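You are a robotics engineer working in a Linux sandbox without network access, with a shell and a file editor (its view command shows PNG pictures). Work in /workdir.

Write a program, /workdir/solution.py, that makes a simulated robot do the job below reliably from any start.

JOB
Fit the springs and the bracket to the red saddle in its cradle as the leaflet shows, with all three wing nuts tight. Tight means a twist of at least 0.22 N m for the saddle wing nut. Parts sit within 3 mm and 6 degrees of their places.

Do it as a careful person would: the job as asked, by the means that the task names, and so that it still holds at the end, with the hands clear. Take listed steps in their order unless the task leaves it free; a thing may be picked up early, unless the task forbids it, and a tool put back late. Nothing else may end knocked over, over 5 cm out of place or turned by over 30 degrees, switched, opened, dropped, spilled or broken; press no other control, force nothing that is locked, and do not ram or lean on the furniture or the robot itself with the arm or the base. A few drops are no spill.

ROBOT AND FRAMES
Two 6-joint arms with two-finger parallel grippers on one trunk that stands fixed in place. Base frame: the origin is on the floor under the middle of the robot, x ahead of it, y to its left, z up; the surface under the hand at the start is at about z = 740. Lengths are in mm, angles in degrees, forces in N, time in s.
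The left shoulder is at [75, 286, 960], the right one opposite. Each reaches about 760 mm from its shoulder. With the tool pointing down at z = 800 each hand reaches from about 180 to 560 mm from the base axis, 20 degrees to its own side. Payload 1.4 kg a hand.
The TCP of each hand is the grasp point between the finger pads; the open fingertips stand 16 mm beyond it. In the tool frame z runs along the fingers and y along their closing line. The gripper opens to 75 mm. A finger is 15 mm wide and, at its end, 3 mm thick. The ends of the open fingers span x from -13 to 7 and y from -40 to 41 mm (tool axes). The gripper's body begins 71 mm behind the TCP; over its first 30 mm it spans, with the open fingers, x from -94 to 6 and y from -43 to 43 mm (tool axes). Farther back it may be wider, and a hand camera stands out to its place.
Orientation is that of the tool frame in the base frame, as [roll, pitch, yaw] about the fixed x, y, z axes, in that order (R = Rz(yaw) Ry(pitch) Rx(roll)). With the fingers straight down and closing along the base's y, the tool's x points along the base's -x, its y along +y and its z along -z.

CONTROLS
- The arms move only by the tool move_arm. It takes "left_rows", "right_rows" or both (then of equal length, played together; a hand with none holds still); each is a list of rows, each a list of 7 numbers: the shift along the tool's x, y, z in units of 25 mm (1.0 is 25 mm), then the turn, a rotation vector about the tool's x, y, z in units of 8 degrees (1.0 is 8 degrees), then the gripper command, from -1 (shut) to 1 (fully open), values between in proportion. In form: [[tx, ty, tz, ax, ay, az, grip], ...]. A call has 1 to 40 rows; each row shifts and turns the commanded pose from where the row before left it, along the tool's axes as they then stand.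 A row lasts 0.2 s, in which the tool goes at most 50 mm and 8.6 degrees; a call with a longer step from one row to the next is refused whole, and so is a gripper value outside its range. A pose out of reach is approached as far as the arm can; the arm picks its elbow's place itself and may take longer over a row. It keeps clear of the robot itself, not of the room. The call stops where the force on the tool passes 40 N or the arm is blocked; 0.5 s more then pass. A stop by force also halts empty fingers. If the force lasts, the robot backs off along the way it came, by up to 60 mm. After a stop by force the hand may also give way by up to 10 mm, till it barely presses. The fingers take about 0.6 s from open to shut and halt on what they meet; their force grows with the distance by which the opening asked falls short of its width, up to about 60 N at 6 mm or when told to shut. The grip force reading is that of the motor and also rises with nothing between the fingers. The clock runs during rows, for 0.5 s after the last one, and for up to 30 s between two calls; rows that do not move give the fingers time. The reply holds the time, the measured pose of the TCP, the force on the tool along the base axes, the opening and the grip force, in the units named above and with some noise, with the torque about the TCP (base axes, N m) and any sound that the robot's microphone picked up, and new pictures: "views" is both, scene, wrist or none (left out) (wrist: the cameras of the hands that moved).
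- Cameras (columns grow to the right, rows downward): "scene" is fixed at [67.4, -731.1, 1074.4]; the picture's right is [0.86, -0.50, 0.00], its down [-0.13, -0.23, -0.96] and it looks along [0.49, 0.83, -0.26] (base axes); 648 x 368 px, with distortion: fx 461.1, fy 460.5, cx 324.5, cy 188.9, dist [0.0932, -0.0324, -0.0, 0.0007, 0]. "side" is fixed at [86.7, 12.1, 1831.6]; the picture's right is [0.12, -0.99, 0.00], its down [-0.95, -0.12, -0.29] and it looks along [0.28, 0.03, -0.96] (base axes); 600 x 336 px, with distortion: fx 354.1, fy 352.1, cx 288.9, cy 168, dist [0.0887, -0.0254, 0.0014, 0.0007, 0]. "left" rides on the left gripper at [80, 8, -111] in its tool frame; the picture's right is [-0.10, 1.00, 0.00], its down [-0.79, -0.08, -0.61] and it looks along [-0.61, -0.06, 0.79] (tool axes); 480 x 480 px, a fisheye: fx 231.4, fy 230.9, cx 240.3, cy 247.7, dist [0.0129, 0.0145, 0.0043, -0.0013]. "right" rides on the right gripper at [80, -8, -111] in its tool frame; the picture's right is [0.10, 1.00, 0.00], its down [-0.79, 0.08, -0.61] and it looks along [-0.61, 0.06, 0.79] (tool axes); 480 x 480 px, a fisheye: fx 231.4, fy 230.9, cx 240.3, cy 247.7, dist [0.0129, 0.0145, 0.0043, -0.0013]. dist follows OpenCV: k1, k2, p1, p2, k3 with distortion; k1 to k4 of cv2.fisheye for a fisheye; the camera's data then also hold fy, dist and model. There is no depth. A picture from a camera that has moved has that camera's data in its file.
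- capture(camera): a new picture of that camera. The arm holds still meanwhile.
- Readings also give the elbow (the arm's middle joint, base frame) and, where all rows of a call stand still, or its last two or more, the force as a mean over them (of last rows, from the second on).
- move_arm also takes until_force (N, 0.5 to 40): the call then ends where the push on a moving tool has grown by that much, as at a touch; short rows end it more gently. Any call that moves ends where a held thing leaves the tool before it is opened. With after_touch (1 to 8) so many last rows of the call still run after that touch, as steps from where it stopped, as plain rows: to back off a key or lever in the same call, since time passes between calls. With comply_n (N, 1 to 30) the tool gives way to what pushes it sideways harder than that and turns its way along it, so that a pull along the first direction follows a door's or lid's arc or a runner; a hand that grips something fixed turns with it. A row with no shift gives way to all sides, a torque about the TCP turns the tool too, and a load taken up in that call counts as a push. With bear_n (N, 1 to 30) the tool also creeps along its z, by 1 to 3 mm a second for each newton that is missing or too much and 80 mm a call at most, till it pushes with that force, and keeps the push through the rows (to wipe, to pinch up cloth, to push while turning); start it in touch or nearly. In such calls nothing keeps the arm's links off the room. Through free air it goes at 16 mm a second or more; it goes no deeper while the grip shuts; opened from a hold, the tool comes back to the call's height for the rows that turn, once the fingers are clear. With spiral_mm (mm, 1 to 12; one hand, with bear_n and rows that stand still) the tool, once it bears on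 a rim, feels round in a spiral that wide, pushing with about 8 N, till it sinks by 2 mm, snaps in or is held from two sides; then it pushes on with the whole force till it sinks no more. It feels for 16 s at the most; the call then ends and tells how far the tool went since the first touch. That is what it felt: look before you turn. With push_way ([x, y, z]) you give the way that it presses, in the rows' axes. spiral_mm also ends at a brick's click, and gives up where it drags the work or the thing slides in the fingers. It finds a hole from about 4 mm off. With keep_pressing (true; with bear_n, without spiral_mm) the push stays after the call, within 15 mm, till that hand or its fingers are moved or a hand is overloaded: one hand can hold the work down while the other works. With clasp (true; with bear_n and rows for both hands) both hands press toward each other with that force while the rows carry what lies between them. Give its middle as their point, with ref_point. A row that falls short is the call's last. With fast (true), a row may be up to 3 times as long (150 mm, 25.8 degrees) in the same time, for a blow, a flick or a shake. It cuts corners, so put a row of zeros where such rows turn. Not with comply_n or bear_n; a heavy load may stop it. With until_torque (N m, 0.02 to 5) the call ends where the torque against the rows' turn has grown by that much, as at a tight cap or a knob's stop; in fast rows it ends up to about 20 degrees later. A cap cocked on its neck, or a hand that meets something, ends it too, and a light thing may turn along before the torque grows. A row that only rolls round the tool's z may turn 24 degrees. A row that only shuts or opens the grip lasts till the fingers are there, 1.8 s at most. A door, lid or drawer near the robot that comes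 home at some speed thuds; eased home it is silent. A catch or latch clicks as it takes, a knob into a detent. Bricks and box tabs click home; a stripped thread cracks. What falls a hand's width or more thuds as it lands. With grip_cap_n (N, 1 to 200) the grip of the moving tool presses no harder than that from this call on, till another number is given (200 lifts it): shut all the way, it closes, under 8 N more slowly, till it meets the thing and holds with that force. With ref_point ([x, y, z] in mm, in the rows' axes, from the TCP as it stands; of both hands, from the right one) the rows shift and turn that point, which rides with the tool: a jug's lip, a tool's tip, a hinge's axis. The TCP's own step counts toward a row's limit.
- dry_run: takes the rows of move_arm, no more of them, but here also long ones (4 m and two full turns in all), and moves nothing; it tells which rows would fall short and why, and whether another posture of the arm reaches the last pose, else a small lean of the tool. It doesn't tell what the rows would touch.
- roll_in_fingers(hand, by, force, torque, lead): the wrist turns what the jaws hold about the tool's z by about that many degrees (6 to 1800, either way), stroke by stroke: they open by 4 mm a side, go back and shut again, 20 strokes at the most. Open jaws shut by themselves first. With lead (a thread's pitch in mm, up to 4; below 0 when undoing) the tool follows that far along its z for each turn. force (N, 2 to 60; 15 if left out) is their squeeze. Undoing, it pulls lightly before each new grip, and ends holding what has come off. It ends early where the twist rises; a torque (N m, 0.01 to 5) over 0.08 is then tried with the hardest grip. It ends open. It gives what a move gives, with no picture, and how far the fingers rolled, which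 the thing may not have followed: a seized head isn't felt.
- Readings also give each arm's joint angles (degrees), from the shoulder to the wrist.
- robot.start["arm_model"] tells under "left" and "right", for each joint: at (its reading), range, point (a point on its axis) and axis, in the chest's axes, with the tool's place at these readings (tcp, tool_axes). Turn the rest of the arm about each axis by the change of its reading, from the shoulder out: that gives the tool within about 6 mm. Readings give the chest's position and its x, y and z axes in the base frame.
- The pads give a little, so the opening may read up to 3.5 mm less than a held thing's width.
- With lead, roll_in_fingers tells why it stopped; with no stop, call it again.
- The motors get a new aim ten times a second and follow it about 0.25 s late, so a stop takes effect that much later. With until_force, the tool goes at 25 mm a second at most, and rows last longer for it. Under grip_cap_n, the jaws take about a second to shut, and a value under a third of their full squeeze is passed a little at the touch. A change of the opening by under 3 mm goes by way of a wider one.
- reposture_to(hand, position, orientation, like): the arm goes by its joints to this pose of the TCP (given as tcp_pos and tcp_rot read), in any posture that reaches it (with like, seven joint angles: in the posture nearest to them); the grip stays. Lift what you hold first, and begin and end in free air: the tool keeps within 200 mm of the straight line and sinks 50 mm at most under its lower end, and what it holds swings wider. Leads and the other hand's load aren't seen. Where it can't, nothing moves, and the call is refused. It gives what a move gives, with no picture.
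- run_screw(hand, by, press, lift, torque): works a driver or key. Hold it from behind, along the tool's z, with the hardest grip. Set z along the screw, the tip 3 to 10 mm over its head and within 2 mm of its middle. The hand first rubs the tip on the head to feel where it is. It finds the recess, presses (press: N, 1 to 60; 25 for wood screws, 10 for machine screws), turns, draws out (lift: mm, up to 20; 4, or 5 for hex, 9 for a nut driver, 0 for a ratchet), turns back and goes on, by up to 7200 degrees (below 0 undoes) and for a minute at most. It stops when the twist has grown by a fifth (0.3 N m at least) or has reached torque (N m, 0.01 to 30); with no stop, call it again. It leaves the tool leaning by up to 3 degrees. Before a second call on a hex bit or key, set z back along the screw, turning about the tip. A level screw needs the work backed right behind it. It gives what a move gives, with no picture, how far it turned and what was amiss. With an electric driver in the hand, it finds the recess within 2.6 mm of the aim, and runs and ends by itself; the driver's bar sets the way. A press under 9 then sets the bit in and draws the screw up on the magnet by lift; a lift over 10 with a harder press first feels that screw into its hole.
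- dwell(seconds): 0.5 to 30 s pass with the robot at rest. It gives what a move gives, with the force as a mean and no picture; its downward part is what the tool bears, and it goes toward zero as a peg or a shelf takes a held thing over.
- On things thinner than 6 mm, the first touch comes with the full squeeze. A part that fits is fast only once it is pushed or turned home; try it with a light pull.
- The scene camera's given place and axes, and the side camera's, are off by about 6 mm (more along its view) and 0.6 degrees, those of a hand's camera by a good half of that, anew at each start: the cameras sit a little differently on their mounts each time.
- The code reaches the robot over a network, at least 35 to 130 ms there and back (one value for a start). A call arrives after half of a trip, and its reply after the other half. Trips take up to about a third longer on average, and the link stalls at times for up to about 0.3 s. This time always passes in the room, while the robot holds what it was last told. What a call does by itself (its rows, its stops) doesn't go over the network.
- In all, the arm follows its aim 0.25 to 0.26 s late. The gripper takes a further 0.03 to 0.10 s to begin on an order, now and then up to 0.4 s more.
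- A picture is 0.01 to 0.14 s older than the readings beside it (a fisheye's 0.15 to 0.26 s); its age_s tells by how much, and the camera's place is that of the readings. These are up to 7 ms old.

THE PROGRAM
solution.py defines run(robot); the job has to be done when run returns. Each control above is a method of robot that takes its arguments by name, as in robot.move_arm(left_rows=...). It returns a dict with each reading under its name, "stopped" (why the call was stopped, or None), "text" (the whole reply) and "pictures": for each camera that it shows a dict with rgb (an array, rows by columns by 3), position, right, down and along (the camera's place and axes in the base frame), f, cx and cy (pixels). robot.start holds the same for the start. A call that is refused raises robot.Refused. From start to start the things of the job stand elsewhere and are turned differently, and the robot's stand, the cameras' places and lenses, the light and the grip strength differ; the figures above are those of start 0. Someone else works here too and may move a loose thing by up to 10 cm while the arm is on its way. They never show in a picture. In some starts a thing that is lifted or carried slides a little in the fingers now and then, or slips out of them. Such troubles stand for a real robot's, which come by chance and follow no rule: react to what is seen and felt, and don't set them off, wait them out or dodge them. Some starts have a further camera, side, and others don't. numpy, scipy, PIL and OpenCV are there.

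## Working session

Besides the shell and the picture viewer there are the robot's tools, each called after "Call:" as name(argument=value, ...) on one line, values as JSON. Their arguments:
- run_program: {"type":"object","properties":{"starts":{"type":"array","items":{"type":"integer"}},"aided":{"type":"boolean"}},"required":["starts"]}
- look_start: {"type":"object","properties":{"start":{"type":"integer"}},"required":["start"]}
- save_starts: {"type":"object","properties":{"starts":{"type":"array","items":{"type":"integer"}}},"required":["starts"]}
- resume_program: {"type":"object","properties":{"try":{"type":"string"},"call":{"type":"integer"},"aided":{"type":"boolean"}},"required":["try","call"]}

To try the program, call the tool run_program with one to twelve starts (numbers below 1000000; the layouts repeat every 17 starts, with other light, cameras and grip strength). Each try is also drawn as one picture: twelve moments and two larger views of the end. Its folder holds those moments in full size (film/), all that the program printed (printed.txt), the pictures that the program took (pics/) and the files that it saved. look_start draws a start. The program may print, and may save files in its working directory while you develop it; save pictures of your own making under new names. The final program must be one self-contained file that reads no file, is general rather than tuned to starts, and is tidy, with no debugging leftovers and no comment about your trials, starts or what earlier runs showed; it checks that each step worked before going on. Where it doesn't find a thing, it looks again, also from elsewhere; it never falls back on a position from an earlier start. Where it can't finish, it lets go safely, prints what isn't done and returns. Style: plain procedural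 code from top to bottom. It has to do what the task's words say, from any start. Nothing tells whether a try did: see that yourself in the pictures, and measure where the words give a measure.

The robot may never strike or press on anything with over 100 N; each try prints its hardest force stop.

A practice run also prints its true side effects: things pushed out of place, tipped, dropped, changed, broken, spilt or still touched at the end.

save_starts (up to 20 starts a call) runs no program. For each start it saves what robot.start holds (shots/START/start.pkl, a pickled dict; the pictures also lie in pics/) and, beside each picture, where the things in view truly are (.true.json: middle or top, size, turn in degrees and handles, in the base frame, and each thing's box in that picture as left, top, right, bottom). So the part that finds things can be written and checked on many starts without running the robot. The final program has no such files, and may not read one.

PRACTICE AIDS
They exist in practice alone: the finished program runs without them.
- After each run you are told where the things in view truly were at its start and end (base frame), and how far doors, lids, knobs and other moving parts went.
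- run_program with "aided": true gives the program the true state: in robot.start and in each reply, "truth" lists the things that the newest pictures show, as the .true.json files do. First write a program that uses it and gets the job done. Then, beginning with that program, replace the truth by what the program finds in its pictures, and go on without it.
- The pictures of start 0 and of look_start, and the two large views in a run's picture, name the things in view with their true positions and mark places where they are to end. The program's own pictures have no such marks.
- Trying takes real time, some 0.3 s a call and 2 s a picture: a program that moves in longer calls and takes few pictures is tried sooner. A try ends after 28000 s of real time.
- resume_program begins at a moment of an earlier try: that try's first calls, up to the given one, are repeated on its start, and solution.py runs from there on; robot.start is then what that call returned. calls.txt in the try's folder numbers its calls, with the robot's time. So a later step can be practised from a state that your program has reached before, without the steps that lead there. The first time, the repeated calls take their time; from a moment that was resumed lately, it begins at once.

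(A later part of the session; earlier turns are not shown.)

```bash
cd /workdir; wc -l src/*; cat src/50_motion.py src/60_plan.py
```

```text
   129 src/10_geometry.py
   334 src/20_camera.py
    92 src/30_bench.py
   150 src/40_parts.py
   258 src/45_finding.py
   280 src/50_motion.py
   288 src/60_plan.py
   184 src/70_survey.py
   158 src/80_handle.py
   314 src/85_fit.py
    88 src/90_job.py
  2275 total
# ---------------------------------------------------------------- moving an arm
# "aim" is the commanded posture. A moving joint trails it by FRICTION degrees; a joint that is
# held back pushes with STIFFNESS N m for each further degree.

FRICTION = np.array([0.3, 0.55, 0.38, 0.33, 0.33, 0.33])
STIFFNESS = np.radians([80.0, 80, 80, 10, 10, 10])
PARKED = {"left": np.array([35.0, -10, 95, 75, 0, 0]), "right": np.array([-35.0, -10, 95, 75, 0, 0])}
STRETCHED_ELBOW = 45.0
# The hand's outermost points, and how far they have to stay from the plinth and from the arm's own middle line.
HAND_CORNERS = np.array([(x, side * y, z) for x, y, z in ((80, 6, -129), (-81, 45, -59), (-4, 31, -2), (-5, 47, -54))
                         for side in (-1, 1)])
PLINTH_BERTH, ARM_BERTH = 36.0, 72.0


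def take_readings(reply):
    for hand in HANDS:
        axes = Rotation.from_euler("xyz", reply[hand + "_tcp_rot"], degrees=True).as_matrix()
        arms[hand].update(q=inverse(hand, (np.array(reply[hand + "_tcp_pos"]), axes)),
                          angles=list(reply[hand + "_joint angles"]), width=reply[hand + "_gripper_width"],
                          force=np.array(reply[hand + "_wrist_force"]), torque=np.array(reply[hand + "_wrist_torque"]))


def joints(hand):
    arm = arms[hand]
    return arm["q"] - arm["error"][12:18] * arm["slack"]


def tool_pose(hand, q=None):
    return true_tool(hand, joints(hand) if q is None else q, 0, arms[hand]["error"])


def rigid_postures(hand, poses):
    """The joint angles for a pose or a stack of them, if the joints didn't flex."""
    error = arms[hand]["error"]
    stand = true_stand(hand, error)
    return inverse(hand, (local(stand, poses[0]), stand[1].T @ poses[1])) - error[:6]


def posture(hand, pose):
    """The joint angles that truly put the tool at this pose."""
    flex, q = arms[hand]["error"][6:12], rigid_postures(hand, pose)
    return q - flex * gravity_torque(hand, q - flex * gravity_torque(hand, q))


def body_gap(q):
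    """For a stack of postures: how much nearer the hand may come to the robot's own body."""
    pitch = np.cumsum(q[:, 1:4], axis=1) - [0, ELBOW_BEND, 0]
    links = np.sin(np.radians(pitch[..., None] + [0, 0, 90])) * [1, 0, 1]
    tool = Rotation.from_euler("YXZ", np.c_[pitch[:, 2], q[:, 4:]], degrees=True).as_matrix()
    points = ([UPPER_ARM, FOREARM, WRIST] @ links)[:, None] + (TOOL + HAND_CORNERS) @ np.swapaxes(tool, 1, 2)
    off_upper_arm = points - np.maximum((points * links[:, :1]).sum(2, keepdims=True), 0) * links[:, :1]
    out, side, up = np.moveaxis(points + [SHOULDER, 0, 0], 2, 0)
    arm = np.minimum(np.linalg.norm(off_upper_arm, axis=2), np.linalg.norm([out, side, np.maximum(up, 0)], axis=0))
    ahead = out * np.cos(np.radians(q[:, :1])) - side * np.sin(np.radians(q[:, :1]))
    x, _, z = BASE["left"]
    plinth = np.hypot(np.maximum(x + ahead - PLINTH_FRONT, 0), np.maximum(z + up - PLINTH_TOP, 0))
    return np.minimum(arm - ARM_BERTH, plinth - PLINTH_BERTH).min(1)


def joint_room(hand, poses):
    """For a stack of poses: about how many degrees the joints are from their limits and the hand from the body."""
    q = rigid_postures(hand, poses)
    room = np.minimum(q - JOINT_LOW, JOINT_HIGH - q).min(1)
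    folded = (room > 0) & (q[:, 2] > 100)
    if folded.any():
        room[folded] = np.minimum(room[folded], body_gap(q[folded]) / 1.5)
    return room


def set_aim(robot, hand, q):
    """Command this posture outright: rows are relative, so the aim drifts a little with each move."""
    arm = arms[hand]
    position, axes = forward(hand, np.clip(q, JOINT_LOW, JOINT_HIGH))
    arm.update(aim=q, moves=0)
    with suppress(robot.Refused):
        take_readings(robot.reposture_to(hand=hand, position=position.tolist(), like=arm["angles"],
                                         orientation=Rotation.from_matrix(axes).as_euler("xyz", degrees=True).tolist()))
        arm["aim"] = np.clip(q, JOINT_LOW, JOINT_HIGH)


def track_slack(arm, start, aims):
    """Follow each motor through its backlash, on its way from start to where it is read now."""
    motors = [start]
    for aim in aims:
        motors.append(np.clip(motors[-1], aim - FRICTION / 2, aim + FRICTION / 2))
    steps = np.diff(motors, axis=0)
    shares = np.abs(steps) + 1e-6
    for step in steps + (arm["q"] - motors[-1]) * shares / shares.sum(0):
        arm["slack"] = np.clip(arm["slack"] + step / np.maximum(arm["error"][12:18], 0.02), -1, 1)


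def play(robot, hand, path, opening=None, **options):
    """Command the postures of the path, one row each, with more rows where a step is too long."""
    arm = arms[hand]
    arm["opening"] = arm["opening"] if opening is None else opening
    grip = float(np.clip(2 * arm["opening"] / FULL_OPENING - 1, -1, 1))
    rows, aims, pose, todo = [], [arm["aim"]], forward(hand, arm["aim"]), list(path)
    while todo:
        following = forward(hand, todo[0])
        shift, turn = local(pose, following[0]), rotvec(pose[1].T @ following[1])
        pieces = int(max(np.linalg.norm(shift) / 49, np.linalg.norm(turn) / 8.5)) + 1
        if pieces > 1:
            todo[:1] = np.linspace(aims[-1], todo[0], pieces + 1)[1:]
            continue
        rows.append([float(v) for v in (*shift / 25, *turn / 8, grip)])
        aims.append(todo.pop(0))
        pose = following
    for first in range(0, len(rows), 40):
        start = arm["q"]
        reply = robot.move_arm(**{hand + "_rows": rows[first:first + 40]}, **options)
        take_readings(reply)
        if reply["stopped"] or "out of reach" in reply["text"]:
            set_aim(robot, hand, arm["q"])
            return False
        track_slack(arm, start, aims[first + 1:first + 41])
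        arm.update(aim=aims[min(first + 40, len(rows))], moves=arm["moves"] + 1)
    return True


def set_fingers(robot, hand, opening, **options):
    play(robot, hand, [arms[hand]["aim"]] * 2, opening, **options)
    return arms[hand]["width"]


def jacobian(hand, q, point=np.zeros(3)):
    """How far a point of the tool goes for one radian of each joint."""
    tool, points, axes = chain(hand, q)
    return np.cross(axes, apply(tool, point) - points)


def working_point(hand):
    """The point, in the tool's frame, at which the hand pushes: the held part's hole, or the fingertips."""
    held = arms[hand]["held"]
    return apply(held["hold"], hole_of(held["kind"])) if held else TIP * UP


def leaning(hand, q, force):
    """How far the joints' aims have to lead for the hand to bear its load and push with this force."""
    torque, held = jacobian(hand, q, working_point(hand)) @ force, arms[hand]["held"]
    if held:
        torque += WEIGHTS.get(held["kind"], 0) * jacobian(hand, q, held["hold"][0])[:, 2]
    return arms[hand]["trim"] + torque / 1000 / STIFFNESS


def follow(robot, hand, poses, push=np.zeros(3), opening=None, **options):
    """Take the tool through the poses, one row each, with each joint's aim leading by its friction.
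    push is the force for the tool to exert, throughout or at each pose."""
    trailing, path = joints(hand), []
    for pose, force in zip(poses, np.broadcast_to(push, (len(poses), 3))):
        q = posture(hand, pose)
        trailing = np.clip(trailing, q - 0.3, q + 0.3)
        path.append(q + FRICTION * np.tanh((q - trailing) / 0.12) + leaning(hand, q, force))
    return play(robot, hand, np.clip(path, JOINT_LOW - 2, JOINT_HIGH + 2), opening, **options)


def straight(start, goal, speed):
    """Poses along a straight line, slowing down toward its end."""
    shift, turn = goal[0] - start[0], rotvec(goal[1] @ start[1].T)
    count = int(max(np.linalg.norm(shift), 2 * np.linalg.norm(turn)) / (0.13 * speed)) + 2
    return [(start[0] + t * shift, rot(t * turn) @ start[1]) for t in np.sin(np.linspace(0, np.pi / 2, count + 1)[1:])]


def glide(robot, hand, goal, speed=50.0, **options):
    return follow(robot, hand, straight(tool_pose(hand), goal, speed), **options)


def settle(robot, hand, goal, within=1.0):
    """Glide to a pose in free air, and trim the joints' aims by what they fall short."""
    arm, point = arms[hand], working_point(hand)
    for _ in range(4):
        glide(robot, hand, goal, 40)
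        arm["trim"] = np.clip(arm["trim"] + 0.5 * (posture(hand, goal) - joints(hand)), -1, 1)
        if np.linalg.norm((apply(goal, point) - apply(tool_pose(hand), point))[:2]) < within:
            break


def relax(robot, hand, push=np.zeros(3), opening=None):
    """Stay in place, and push with no more than this force."""
    return play(robot, hand, [arms[hand]["q"] + leaning(hand, arms[hand]["q"], push)] * 2, opening)


def take_picture(robot, hand):
    arm = arms[hand]
    if arm["q"][2] < STRETCHED_ELBOW:
        take_readings(robot.dwell(seconds=1))
    shot = robot.capture(camera=hand)["pictures"][hand]
    return make_picture(hand, shot, arm["q"], arm["slack"], arm["width"])


@cache
def tool_points(width):
    """Points on the ends of the fingers, and points on the rest of the hand and its camera."""
    heights, front, back, thick = np.array(FINGER_SECTIONS[::-1]).T

    def fingers(levels, spacing):
        return [(x, side * (width / 2 + y), z) for z in levels for side in (-1, 1)
                for rear in [np.interp(z, heights, back)] for y in (0, np.interp(z, heights, thick))
                for x in np.linspace(rear, np.interp(z, heights, front), int((6 - rear) / spacing) + 2)]

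    body = [(x, y, z) for x in np.linspace(-94, 8, 6) for y in np.linspace(-50, 50, 6) for z in (-68, -100)]
    camera = [(80 + 19 * np.sin(a), y, -111 + 19 * np.cos(a)) for a in np.arange(-1.2, 3, 0.6) for y in (-18, 0, 18)]
    bar = [(x, y, -125) for x in (20, 40, 60) for y in (-15, 15)]
    return np.array(fingers((TIP, 12, 7, 1, -6, -14), 5)), np.array(fingers((-28, -44, -60), 18) + body + camera + bar)


def height_over(poses, points, heights):
    """For a stack of tool poses: the least height of these points of the tool over a height map."""
    places = poses[0][:, None] + points @ np.swapaxes(poses[1], 1, 2)
    return (places[..., 2] - height_at(places, heights)).min(1)


def clearance(poses, width):
    """For a stack of tool poses: the least height of the fingers' ends over the things on the bench,
    and that of the rest of the hand."""
    ends, rest = tool_points(width)
    return height_over(poses, ends, bench["near"]), height_over(poses, rest, bench["wide"])


def stack(poses):
    return np.array([pose[0] for pose in poses]), np.array([pose[1] for pose in poses])


def raised(hand, q, by):
    """The posture with the hand lifted from the shoulder by about so much. A folded arm also opens."""
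    points = chain(hand, q)[1]
    lift, opens = np.degrees(by / np.linalg.norm(points[3] - points[1])), np.interp(q[2], [115, 145], [0, 0.6])
    return np.clip(q + lift * np.array([0, opens / 2 - 1, -opens, 0.8 + opens / 2, 0, 0]), JOINT_LOW, JOINT_HIGH)


def route(hand, goal, width):
    """The corners of the lowest path to the posture that stays well clear of the things on the bench
    and of the robot's body."""
    start, held = arms[hand]["aim"], arms[hand]["held"]
    ends, rest = tool_points(width)
    points = np.vstack([ends[::3], rest] + ([apply(held["hold"], skin(held["kind"], 8))] if held else []))

    def shortfall(a, b, margin=None):
        path = np.linspace(a, b, int(np.abs(b - a).max() / 1.5) + 2)
        over, beside = height_over(stack([tool_pose(hand, q) for q in path]), points, bench["wide"]), body_gap(path)
        margin = margin or min(over[0] - 2, 12)
        return max(margin - over.min(), 0) + 3 * max(min(body_gap(np.array([start, goal])).min() - 1, 4) - beside.min(), 0)

    lifts = (0, 25, 50, 80, 120, 170)
    ways_out = [[raised(hand, q, by) for by in lifts] for q in (start, goal)]
    dips = [[shortfall(ways[0], way) for way in ways] for ways in ways_out]
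    best = None
    for first, second in sorted(np.ndindex(len(lifts), len(lifts)), key=sum):
        corners = [start, ways_out[0][first], ways_out[1][second], goal]
        lack = shortfall(*corners[1:3], min(12 + np.abs(goal - start).max(), 32)) + dips[0][first] + dips[1][second]
        if best is None or lack < best[0] - 1:
            best = lack, corners
        if lack == 0:
            break
    return best[1]


def paced(hand, corners):
    """Rows that speed up and slow down smoothly from each corner to the next."""
    path = []
    for a, b in zip(corners, corners[1:]):
        length = max(np.abs(b - a).max() / 5.5, np.linalg.norm(forward(hand, b)[0] - forward(hand, a)[0]) / 35)
        length *= np.interp(min(a[2], b[2]), [JOINT_LOW[2], STRETCHED_ELBOW], [2.5, 1])
        if length > 0.01:
            steps = np.minimum(np.hanning(int(length) + 4)[1:-1], 0.6)
            path += list(a + np.outer(np.cumsum(steps) / steps.sum(), b - a))
    return path + [corners[-1]] * 2


def travel(robot, hand, goal, opening=None):
    """Go to a posture through free air, after the other arm has made room. Returns whether it got there."""
    other = HANDS[hand == "left"]
    for _ in range(2):
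        if np.abs(arms[other]["aim"] - PARKED[other]).max() > 3:
            play(robot, other, paced(other, route(other, PARKED[other], arms[other]["width"])))
    if arms[hand]["moves"] > 12:
        set_aim(robot, hand, arms[hand]["aim"])
    corners = route(hand, goal, max(arms[hand]["width"], opening or 0))
    return play(robot, hand, paced(hand, corners), opening)


# ---------------------------------------------------------------- planning grips and placings
# A hold is a part's pose in the frame of the tool.

# The band of each part that the fingers take, as (radius, z from, z to).
BANDS = {"pad": (16, 0, 7), "spring": (14, 18, 40), "spacer": (13, 21, 43), "cup": (15.5, 7, 10),
         "bracket": (11.2, 14, 38), "washer": (11, 0, 2), "nut": (8.5, 1, 11)}
# The height of each part's underside when it is fitted, and the tilt from which it falls back upright.
SEATS = {"pad": 758, "spring": 765, "spacer": 765, "cup": 798, "bracket": 808, "washer": 812, "nut": 814}
STEADY = {"pad": 40, "spring": 12, "spacer": 12, "cup": 20, "bracket": 4, "washer": 50, "nut": 26}
# How far a part is tipped to catch its stud, and how far beside the stud its hole first lands.
TIPPING = {"pad": 24, "cup": 24, "washer": 22, "bracket": 15}
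LANDING = {"pad": 6, "cup": 5.5, "washer": 5.5, "bracket": 6}
TILTS = np.arange(-55, 76, 2.5)
HOVER = 30.0
NOSE = 2
NUT_START, NUT_OPENING, PITCH = 70, 62, 1.25
RAKE = 55

failed_grips = []


def stud_top(stud):
    return apply(bench["saddle"], [*STUDS[stud], STUD_TOP])


def reach_to(hand, places):
    return np.linalg.norm((places - BASE[hand])[..., :2], axis=-1)


def heading_to(hand, place):
    return np.degrees(np.arctan2(*(place - BASE[hand])[1::-1]))


def nearest_hand(place):
    return min(HANDS, key=lambda hand: reach_to(hand, place))


def pinches(kind, closing):
    """The ways to pinch a part along about this line of its own frame: the line that the part
    offers, half its width there, and points midway between the places that the fingers meet."""
    radius, low, high = BANDS[kind]
    across, height = unit(closing * [1, 1, 0]), height_of(kind)
    band, wing = (np.outer(np.linspace(*span, 5), UP) for span in ((low, high), (13, 22)))
    found = [(across, radius, band)] if kind != "nut" or abs(across[0]) < 0.1 else []
    if kind in ("spring", "spacer"):
        found.append((UP, height / 2, (radius - 2) * circle(8) + height / 2 * UP))
    if kind == "nut":
        found += [(np.eye(3)[0], WING[:, 0].max(), wing)]
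        found += [(np.eye(3)[1], WING_THICKNESS / 2, wing[-1:] + [x, 0, 0]) for x in (-16, 16)]
    return [(line * np.sign(line @ closing), half, points) for line, half, points in found if abs(line @ closing) > 0.9]


def depth_in_fingers(poses, points):
    """For a stack of tool poses: how far inside the finger's face the best of the points lies."""
    x, _, z = np.moveaxis((points - poses[0][:, None]) @ poses[1], 2, 0)
    _, front, back, _ = FINGER_SECTIONS[0]
    return np.minimum(np.minimum(TIP - z, front - x), 0.77 * (x - back) + 0.64 * (TIP - z)).max(1)


def ease(hand, poses, rise):
    """A score of how easily the arm takes these poses and rises from them; below 0 it cannot."""
    room = np.minimum(joint_room(hand, poses), joint_room(hand, shifted(poses, rise * UP)))
    return np.minimum(room - 1, 0.5 + 0.1 * np.minimum(room, 32))


def comfort(hand, poses, opening, rise, overlap, berth=3):
    """A score of each of a stack of tool poses: -inf if the arm can't take it, if the hand's outline
    doesn't keep its berth, or if the fingertips go deeper into something than by the overlap."""
    score = ease(hand, poses, rise)
    near = score > 0
    ends, rest = clearance((poses[0][near], poses[1][near]), opening)
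    score[near] += np.where((ends > -overlap) & (rest > berth), 0.1 * np.minimum(rest, 20) + 0.1 * np.minimum(ends, 0), -np.inf)
    return np.where(near, score, -np.inf)


def fingers_at(place, yaw, tilts):
    """A stack of tool poses with the fingers closing level and their lowest point at the place."""
    axes = rot(yaw * UP) @ np.array([pointing(0, tilt) for tilt in tilts])
    tips = np.c_[5.6 * np.tanh(tilts / 22), 0 * tilts, 0 * tilts + TIP]
    return place - (axes @ tips[..., None])[..., 0], axes


def times_failed(poses):
    """For a stack of tool poses: how often a grip much like it has failed."""
    return sum((np.linalg.norm(poses[0] - position, axis=1) < 25) & ((poses[1] * axes).sum((1, 2)) > 2.85)
               for position, axes in failed_grips)


def grips(part, hand):
    """The ways to take the part, best first, and of those that give the same hold only the best."""
    kind, pose, found = part["kind"], part["pose"], {}
    for yaw in np.arange(0, 360, 5.0) + yaw_of(pose):
        ahead, closing, _ = rot(yaw * UP).T
        for line, half, points in pinches(kind, closing @ pose[1]):
            line, points = pose[1] @ line, apply(pose, points)
            centre, skew = points.mean(0), angle(line, closing)
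            opening = round(2 * half + 14 + 0.4 * skew)
            aligned = turned(pose, rotvec(swing(line, closing)), centre)
            shallow = points[:, 2].max() - centre[2] - 5
            for way, offset in enumerate((-9 * UP, shallow * UP, 3 * ahead - 9 * UP, -3 * ahead - 9 * UP)):
                poses = fingers_at(centre + offset, yaw, TILTS)
                if joint_room(hand, poses).max() < 0:
                    continue
                ends, rest = clearance(poses, opening)
                lift = np.maximum(np.where(ends < 2, -ends, 0), 4 - rest)
                poses = shifted(poses, np.outer(lift, UP))
                depth = np.minimum(*(depth_in_fingers(poses, points + side * half * line) for side in (-1, 1)))
                easy = ease(hand, poses, HOVER + 5)
                in_the_way = np.clip(-height_over(poses, tool_points(2 * half)[0], bench["near"]), 0, 8)
                by_a_corner = np.clip(np.abs(TILTS) - 8, 0, 25) * (depth < 2.1)
                score = (np.minimum(depth, 5.5) + easy + 0.1 * np.minimum(rest + lift, 20) - 0.04 * np.abs(TILTS - 5)
                         - 0.2 * skew - 0.5 * (way > 0) - 3 * (half < 3) - in_the_way - 0.3 * by_a_corner
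                         - 2 * times_failed(poses))
                for i in np.flatnonzero((depth > 1.2) & (easy > 0)):
                    tool = poses[0][i], poses[1][i]
                    hold = compose(invert(tool), aligned)
                    key = (*np.round(hold[0] / 3), *np.round(hold[1][:, 0 if kind == "bracket" else 2] * 30), half, i)
                    if key not in found or score[i] > found[key]["score"]:
                        found[key] = {"hand": hand, "tool": tool, "hold": hold, "opening": opening, "width": 2 * half,
                                      "press": (ends[i] + lift[i] < 0.1) * (3.5 if depth[i] < 3.5 else 1.5), "score": score[i]}
    return sorted(found.values(), key=lambda grip: -grip["score"])


def threading(kind, hold):
    """How a held part is tipped to catch a stud: its hole, its low side and the angle, in its own frame."""
    toward_wrist = local(hold, -TOOL) + 8 * hold[1][0]
    low = unit(np.cross(UP, hold[1][1]))
    low = unit(hole_of(kind)) if kind == "bracket" else low * np.sign(low @ toward_wrist)
    return hole_of(kind), low, TIPPING.get(kind, 0)


def tipped(pose, hole, low, by):
    return turned(pose, by * pose[1] @ np.cross(UP, low), apply(pose, hole))


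def fitting(hand, kind, hold, opening, stud):
    """The score of the best way to fit a part that is held so, and the part's pose on the stud's top."""
    if kind == "bracket":
        tops = stack([compose(bench["saddle"], (np.r_[POST, STUD_TOP], np.eye(3)))])
    else:
        tops = stack([(stud_top(stud), rot(yaw * UP)) for yaw in range(0, 360, 10)])
    top = np.zeros(3), np.eye(3)
    moves = [top, tipped(top, *threading(kind, hold)), shifted(top, (max(SEATS[kind], 765) - STUD_TOP) * UP)]
    if kind == "nut":
        moves = [(top[0], rot(-share * NUT_START * UP)) for share in (0, 0.5, 1)]
    score = np.inf
    for move in moves:
        tool = compose(move, invert(hold))
        score = np.minimum(score, comfort(hand, (tops[0] + tops[1] @ tool[0], tops[1] @ tool[1]), opening, 22, 7))
        if score.max() < 0:
            break
    best = score.argmax()
    return score[best] - 0.08 * angle(hold[1][:, 2], [-0.1, 0, -1]), (tops[0][best], tops[1][best])


def free_spots(kind, hand, stud):
    """(score, place) of some level, open places within this hand's reach that are handy for serving the stud."""
    grid = apply(bench["frame"], level_grid([TABLE_FRONT - 10, -500], [TABLE_BACK, 440], 0, 4.0))
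    inland = local(bench["frame"], grid)[..., 0] > TABLE_FRONT + 55
    grid[..., 2] = height_at(grid, bench["near"])
    size, score = 125 if kind == "bracket" else BANDS[kind][0] + 7, np.full(grid.shape[:2], -np.inf)
    for level in (TABLE_TOP, BOARD_TOP, CRADLE_TOP, PAN_TOP):
        flat, clear = (4 * cv2.distanceTransform(np.uint8(np.abs(grid[..., 2] - level) < step), cv2.DIST_L2, 5)
                       for step in (1, 13))
        room = 0.1 * np.minimum(flat - size, 14) + 0.05 * np.minimum(clear, 70) - 5 * (level == PAN_TOP)
        score = np.where(inland & (flat > size) & (clear > 24), room, score)
    server = hand if kind == "bracket" else nearest_hand(stud_top(stud))
    score -= np.interp(reach_to(server, grid), [200, 330, 470, 560, 610, 900], [6, 0, 0, 3, 10, 25])
    spots = []
    for reach in (360, 360, 360, 440, 440, 440, 540, 540):
        within_reach = np.where(np.abs(reach_to(hand, grid) - reach) < 100, score, -np.inf)
        best = np.unravel_index(within_reach.argmax(), score.shape)
        if np.isfinite(within_reach[best]):
            spots.append((score[best], grid[best]))
            score[np.linalg.norm(grid - grid[best], axis=2) < 30] = -np.inf
    return spots


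def releases(kind, hold, opening):
    """(score, tilt of the tool, height of the part's middle) of the best ways to set a held part down."""
    ups = np.array([pointing(0, tilt)[2] for tilt in TILTS])
    centre = apply(hold, height_of(kind) / 2 * UP)
    body, ends, rest = (((centre - points) @ ups.T).max(0) for points in (apply(hold, skin(kind, 5)), *tool_points(opening)))
    height = np.max([body, ends - 1, rest + 4], axis=0)
    tilt = angle(ups, hold[1][:, 2])
    tilt = np.minimum(tilt, 180 - tilt) if kind in TWO_WAY else tilt
    score = -np.where(tilt < STEADY[kind], 5 * tilt / STEADY[kind], 12 + 0.1 * tilt + 0.5 * body) - 0.7 * (height - body)
    score[height - body > 9] = -np.inf
    return [(score[i], TILTS[i], height[i]) for i in np.argsort(-score)[:2] if np.isfinite(score[i])]


def setting_down(hand, kind, hold, opening, release, spots):
    """The score of the best of the spots for this release, and the tool's pose there."""
    score, tilt, height = release
    axes = np.tile([pointing(yaw, tilt) for yaw in range(0, 360, 15)], (len(spots), 1, 1))
    merit, places = (np.repeat(values, 24, axis=0) for values in zip(*spots))
    poses = places + height * UP - axes @ apply(hold, height_of(kind) / 2 * UP), axes
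    merit = merit + comfort(hand, poses, opening, HOVER + 15, 2)
    if kind == "bracket":
        merit -= angle(axes @ hold[1][:, 0], bench["saddle"][1][:, 0]) / 20
    return score + merit.max(), (poses[0][merit.argmax()], axes[merit.argmax()])


def staging(kind, ways, stud):
    """Of these grips, the best for standing the part up within easy reach: (score, grip, tool's pose)."""
    spots = {hand: free_spots(kind, hand, stud) for hand in {grip["hand"] for grip in ways}}
    pairs = [(grip, release) for grip in ways if spots[grip["hand"]]
             for release in releases(kind, grip["hold"], grip["opening"])]
    best = -np.inf, None, None
    for grip, release in sorted(pairs, key=lambda pair: -pair[0]["score"] - pair[1][0])[:150]:
        if grip["score"] + release[0] + 9.7 > best[0]:
            score, pose = setting_down(grip["hand"], kind, grip["hold"], grip["opening"], release, spots[grip["hand"]])
            best = max(best, (score + grip["score"], grip, pose), key=lambda plan: plan[0])
    return best


def stands_level(part):
    feet = apply(part["pose"], min(BANDS[part["kind"]][0], 13) * circle(12))
    return tilt_of(part) < 1 and np.abs(height_at(feet) - feet[:, 2]).max() < 2


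def plan_for(part, stud, detour):
    """(score, grip, whether the part can go straight on the stud); no grip if the fingers can't take it.
    detour is the cost of setting the part down on the way."""
    kind = part["kind"]
    map_obstacles(part["pose"][0])
    ways = sorted((grip for hand in HANDS for grip in grips(part, hand)), key=lambda grip: -grip["score"])
    score, grip, _ = staging(kind, ways, stud)
    best = score - detour, grip, False
    map_obstacles(stud_top(stud))
    for grip in ways if stands_level(part) else ():
        if grip["score"] + 5.7 > best[0] and grip["width"] == 2 * BANDS[kind][0] and angle(grip["tool"][1][:, 2], -UP) < 41:
            score = grip["score"] + fitting(grip["hand"], kind, grip["hold"], grip["opening"], stud)[0]
            best = max(best, (score, grip, True), key=lambda plan: plan[0])
    map_obstacles()
    return best


def free_run(body, way):
    """How far these points of a part can slide this way before they meet a step."""
    paths = body + np.arange(0, RAKE, 3)[:, None, None] * way
    sunk = (height_at(paths, bench["ground"]) - paths[..., 2]).max(1)
    return 3 * np.cumprod(sunk < max(sunk[0], 0) + 3).sum()


def raking(part):
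    """(hand, tool's pose, direction) for dragging a part with the shut fingertips hooked over it, or None."""
    map_obstacles(part["pose"][0])
    hand, centre, body = nearest_hand(middle(part)), middle(part), apply(part["pose"], skin(part["kind"], 4))
    tilts, spins, beyond = np.array(list(product(TILTS[TILTS > 9], range(-105, 106, 15), range(-3, 28, 3)))).T
    leans, best = np.array([pointing(0, tilt, spin) for tilt, spin in zip(tilts, spins)]), (-np.inf, None)
    for bearing in range(-60, 61, 10):
        heading = rot((heading_to(hand, centre) + bearing) * UP)
        axes, way = heading @ leans, -heading[:, 0]
        behind = beyond[:, None] + (body - centre) @ way
        under_finger = body[:, 2] - np.maximum(behind, 0) / np.tan(np.radians(tilts))[:, None]
        touch = np.where(behind > -2, under_finger, body[:, 2].min()).max(1)
        hook = np.clip(np.where(behind > 0, body[:, 2], 0).max(1) - touch, 0, 8) + 0.2 * np.minimum(beyond, 21)
        poses = centre * [1, 1, 0] - np.outer(beyond, way) + np.outer(touch, UP) - TIP * axes[:, :, 2], axes
        score = np.min([comfort(hand, shifted(poses, drag * way), 0, HOVER, 6, -5) for drag in (0, RAKE / 2, RAKE)], 0)
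        score += hook + 0.1 * np.cos(np.radians(bearing)) * (free_run(body, way) + 10) - times_failed(poses)
        best = max(best, (score.max(), (hand, (poses[0][score.argmax()], axes[score.argmax()]), way)), key=lambda plan: plan[0])
    map_obstacles()
    return best[1]


def over_nut(place, yaw, tilt):
    """The tool's pose with the fingers round a nut whose underside is at the place."""
    positions, axes = fingers_at(place + 3 * UP, yaw, np.array([tilt]))
    return positions[0], axes[0]


def wrenching(stud):
    """(hand, tilt, least yaw, greatest yaw) with which the nut on this stud is turned in the longest strokes."""
    place, best = stud_top(stud), (-np.inf,)
    map_obstacles(place)
    for hand, tilt in product(HANDS, range(10, 56, 5)):
        yaws = heading_to(hand, place) + np.arange(-180, 181, 5)
        poses = stack([over_nut(np.r_[place[:2], SEATS["nut"]], yaw, tilt) for yaw in yaws])
        score = comfort(hand, poses, NUT_OPENING, HOVER + 8, 3)
        for stroke in (90, 180):
            worst = np.lib.stride_tricks.sliding_window_view(score, stroke // 5 + 1).min(1)
            least = yaws[worst.argmax()]
            best = max(best, (worst.max() + stroke / 60 - 0.03 * abs(tilt - 15), hand, tilt, least, least + stroke))
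    map_obstacles()
    return best[1:] if np.isfinite(best[0]) else None
```

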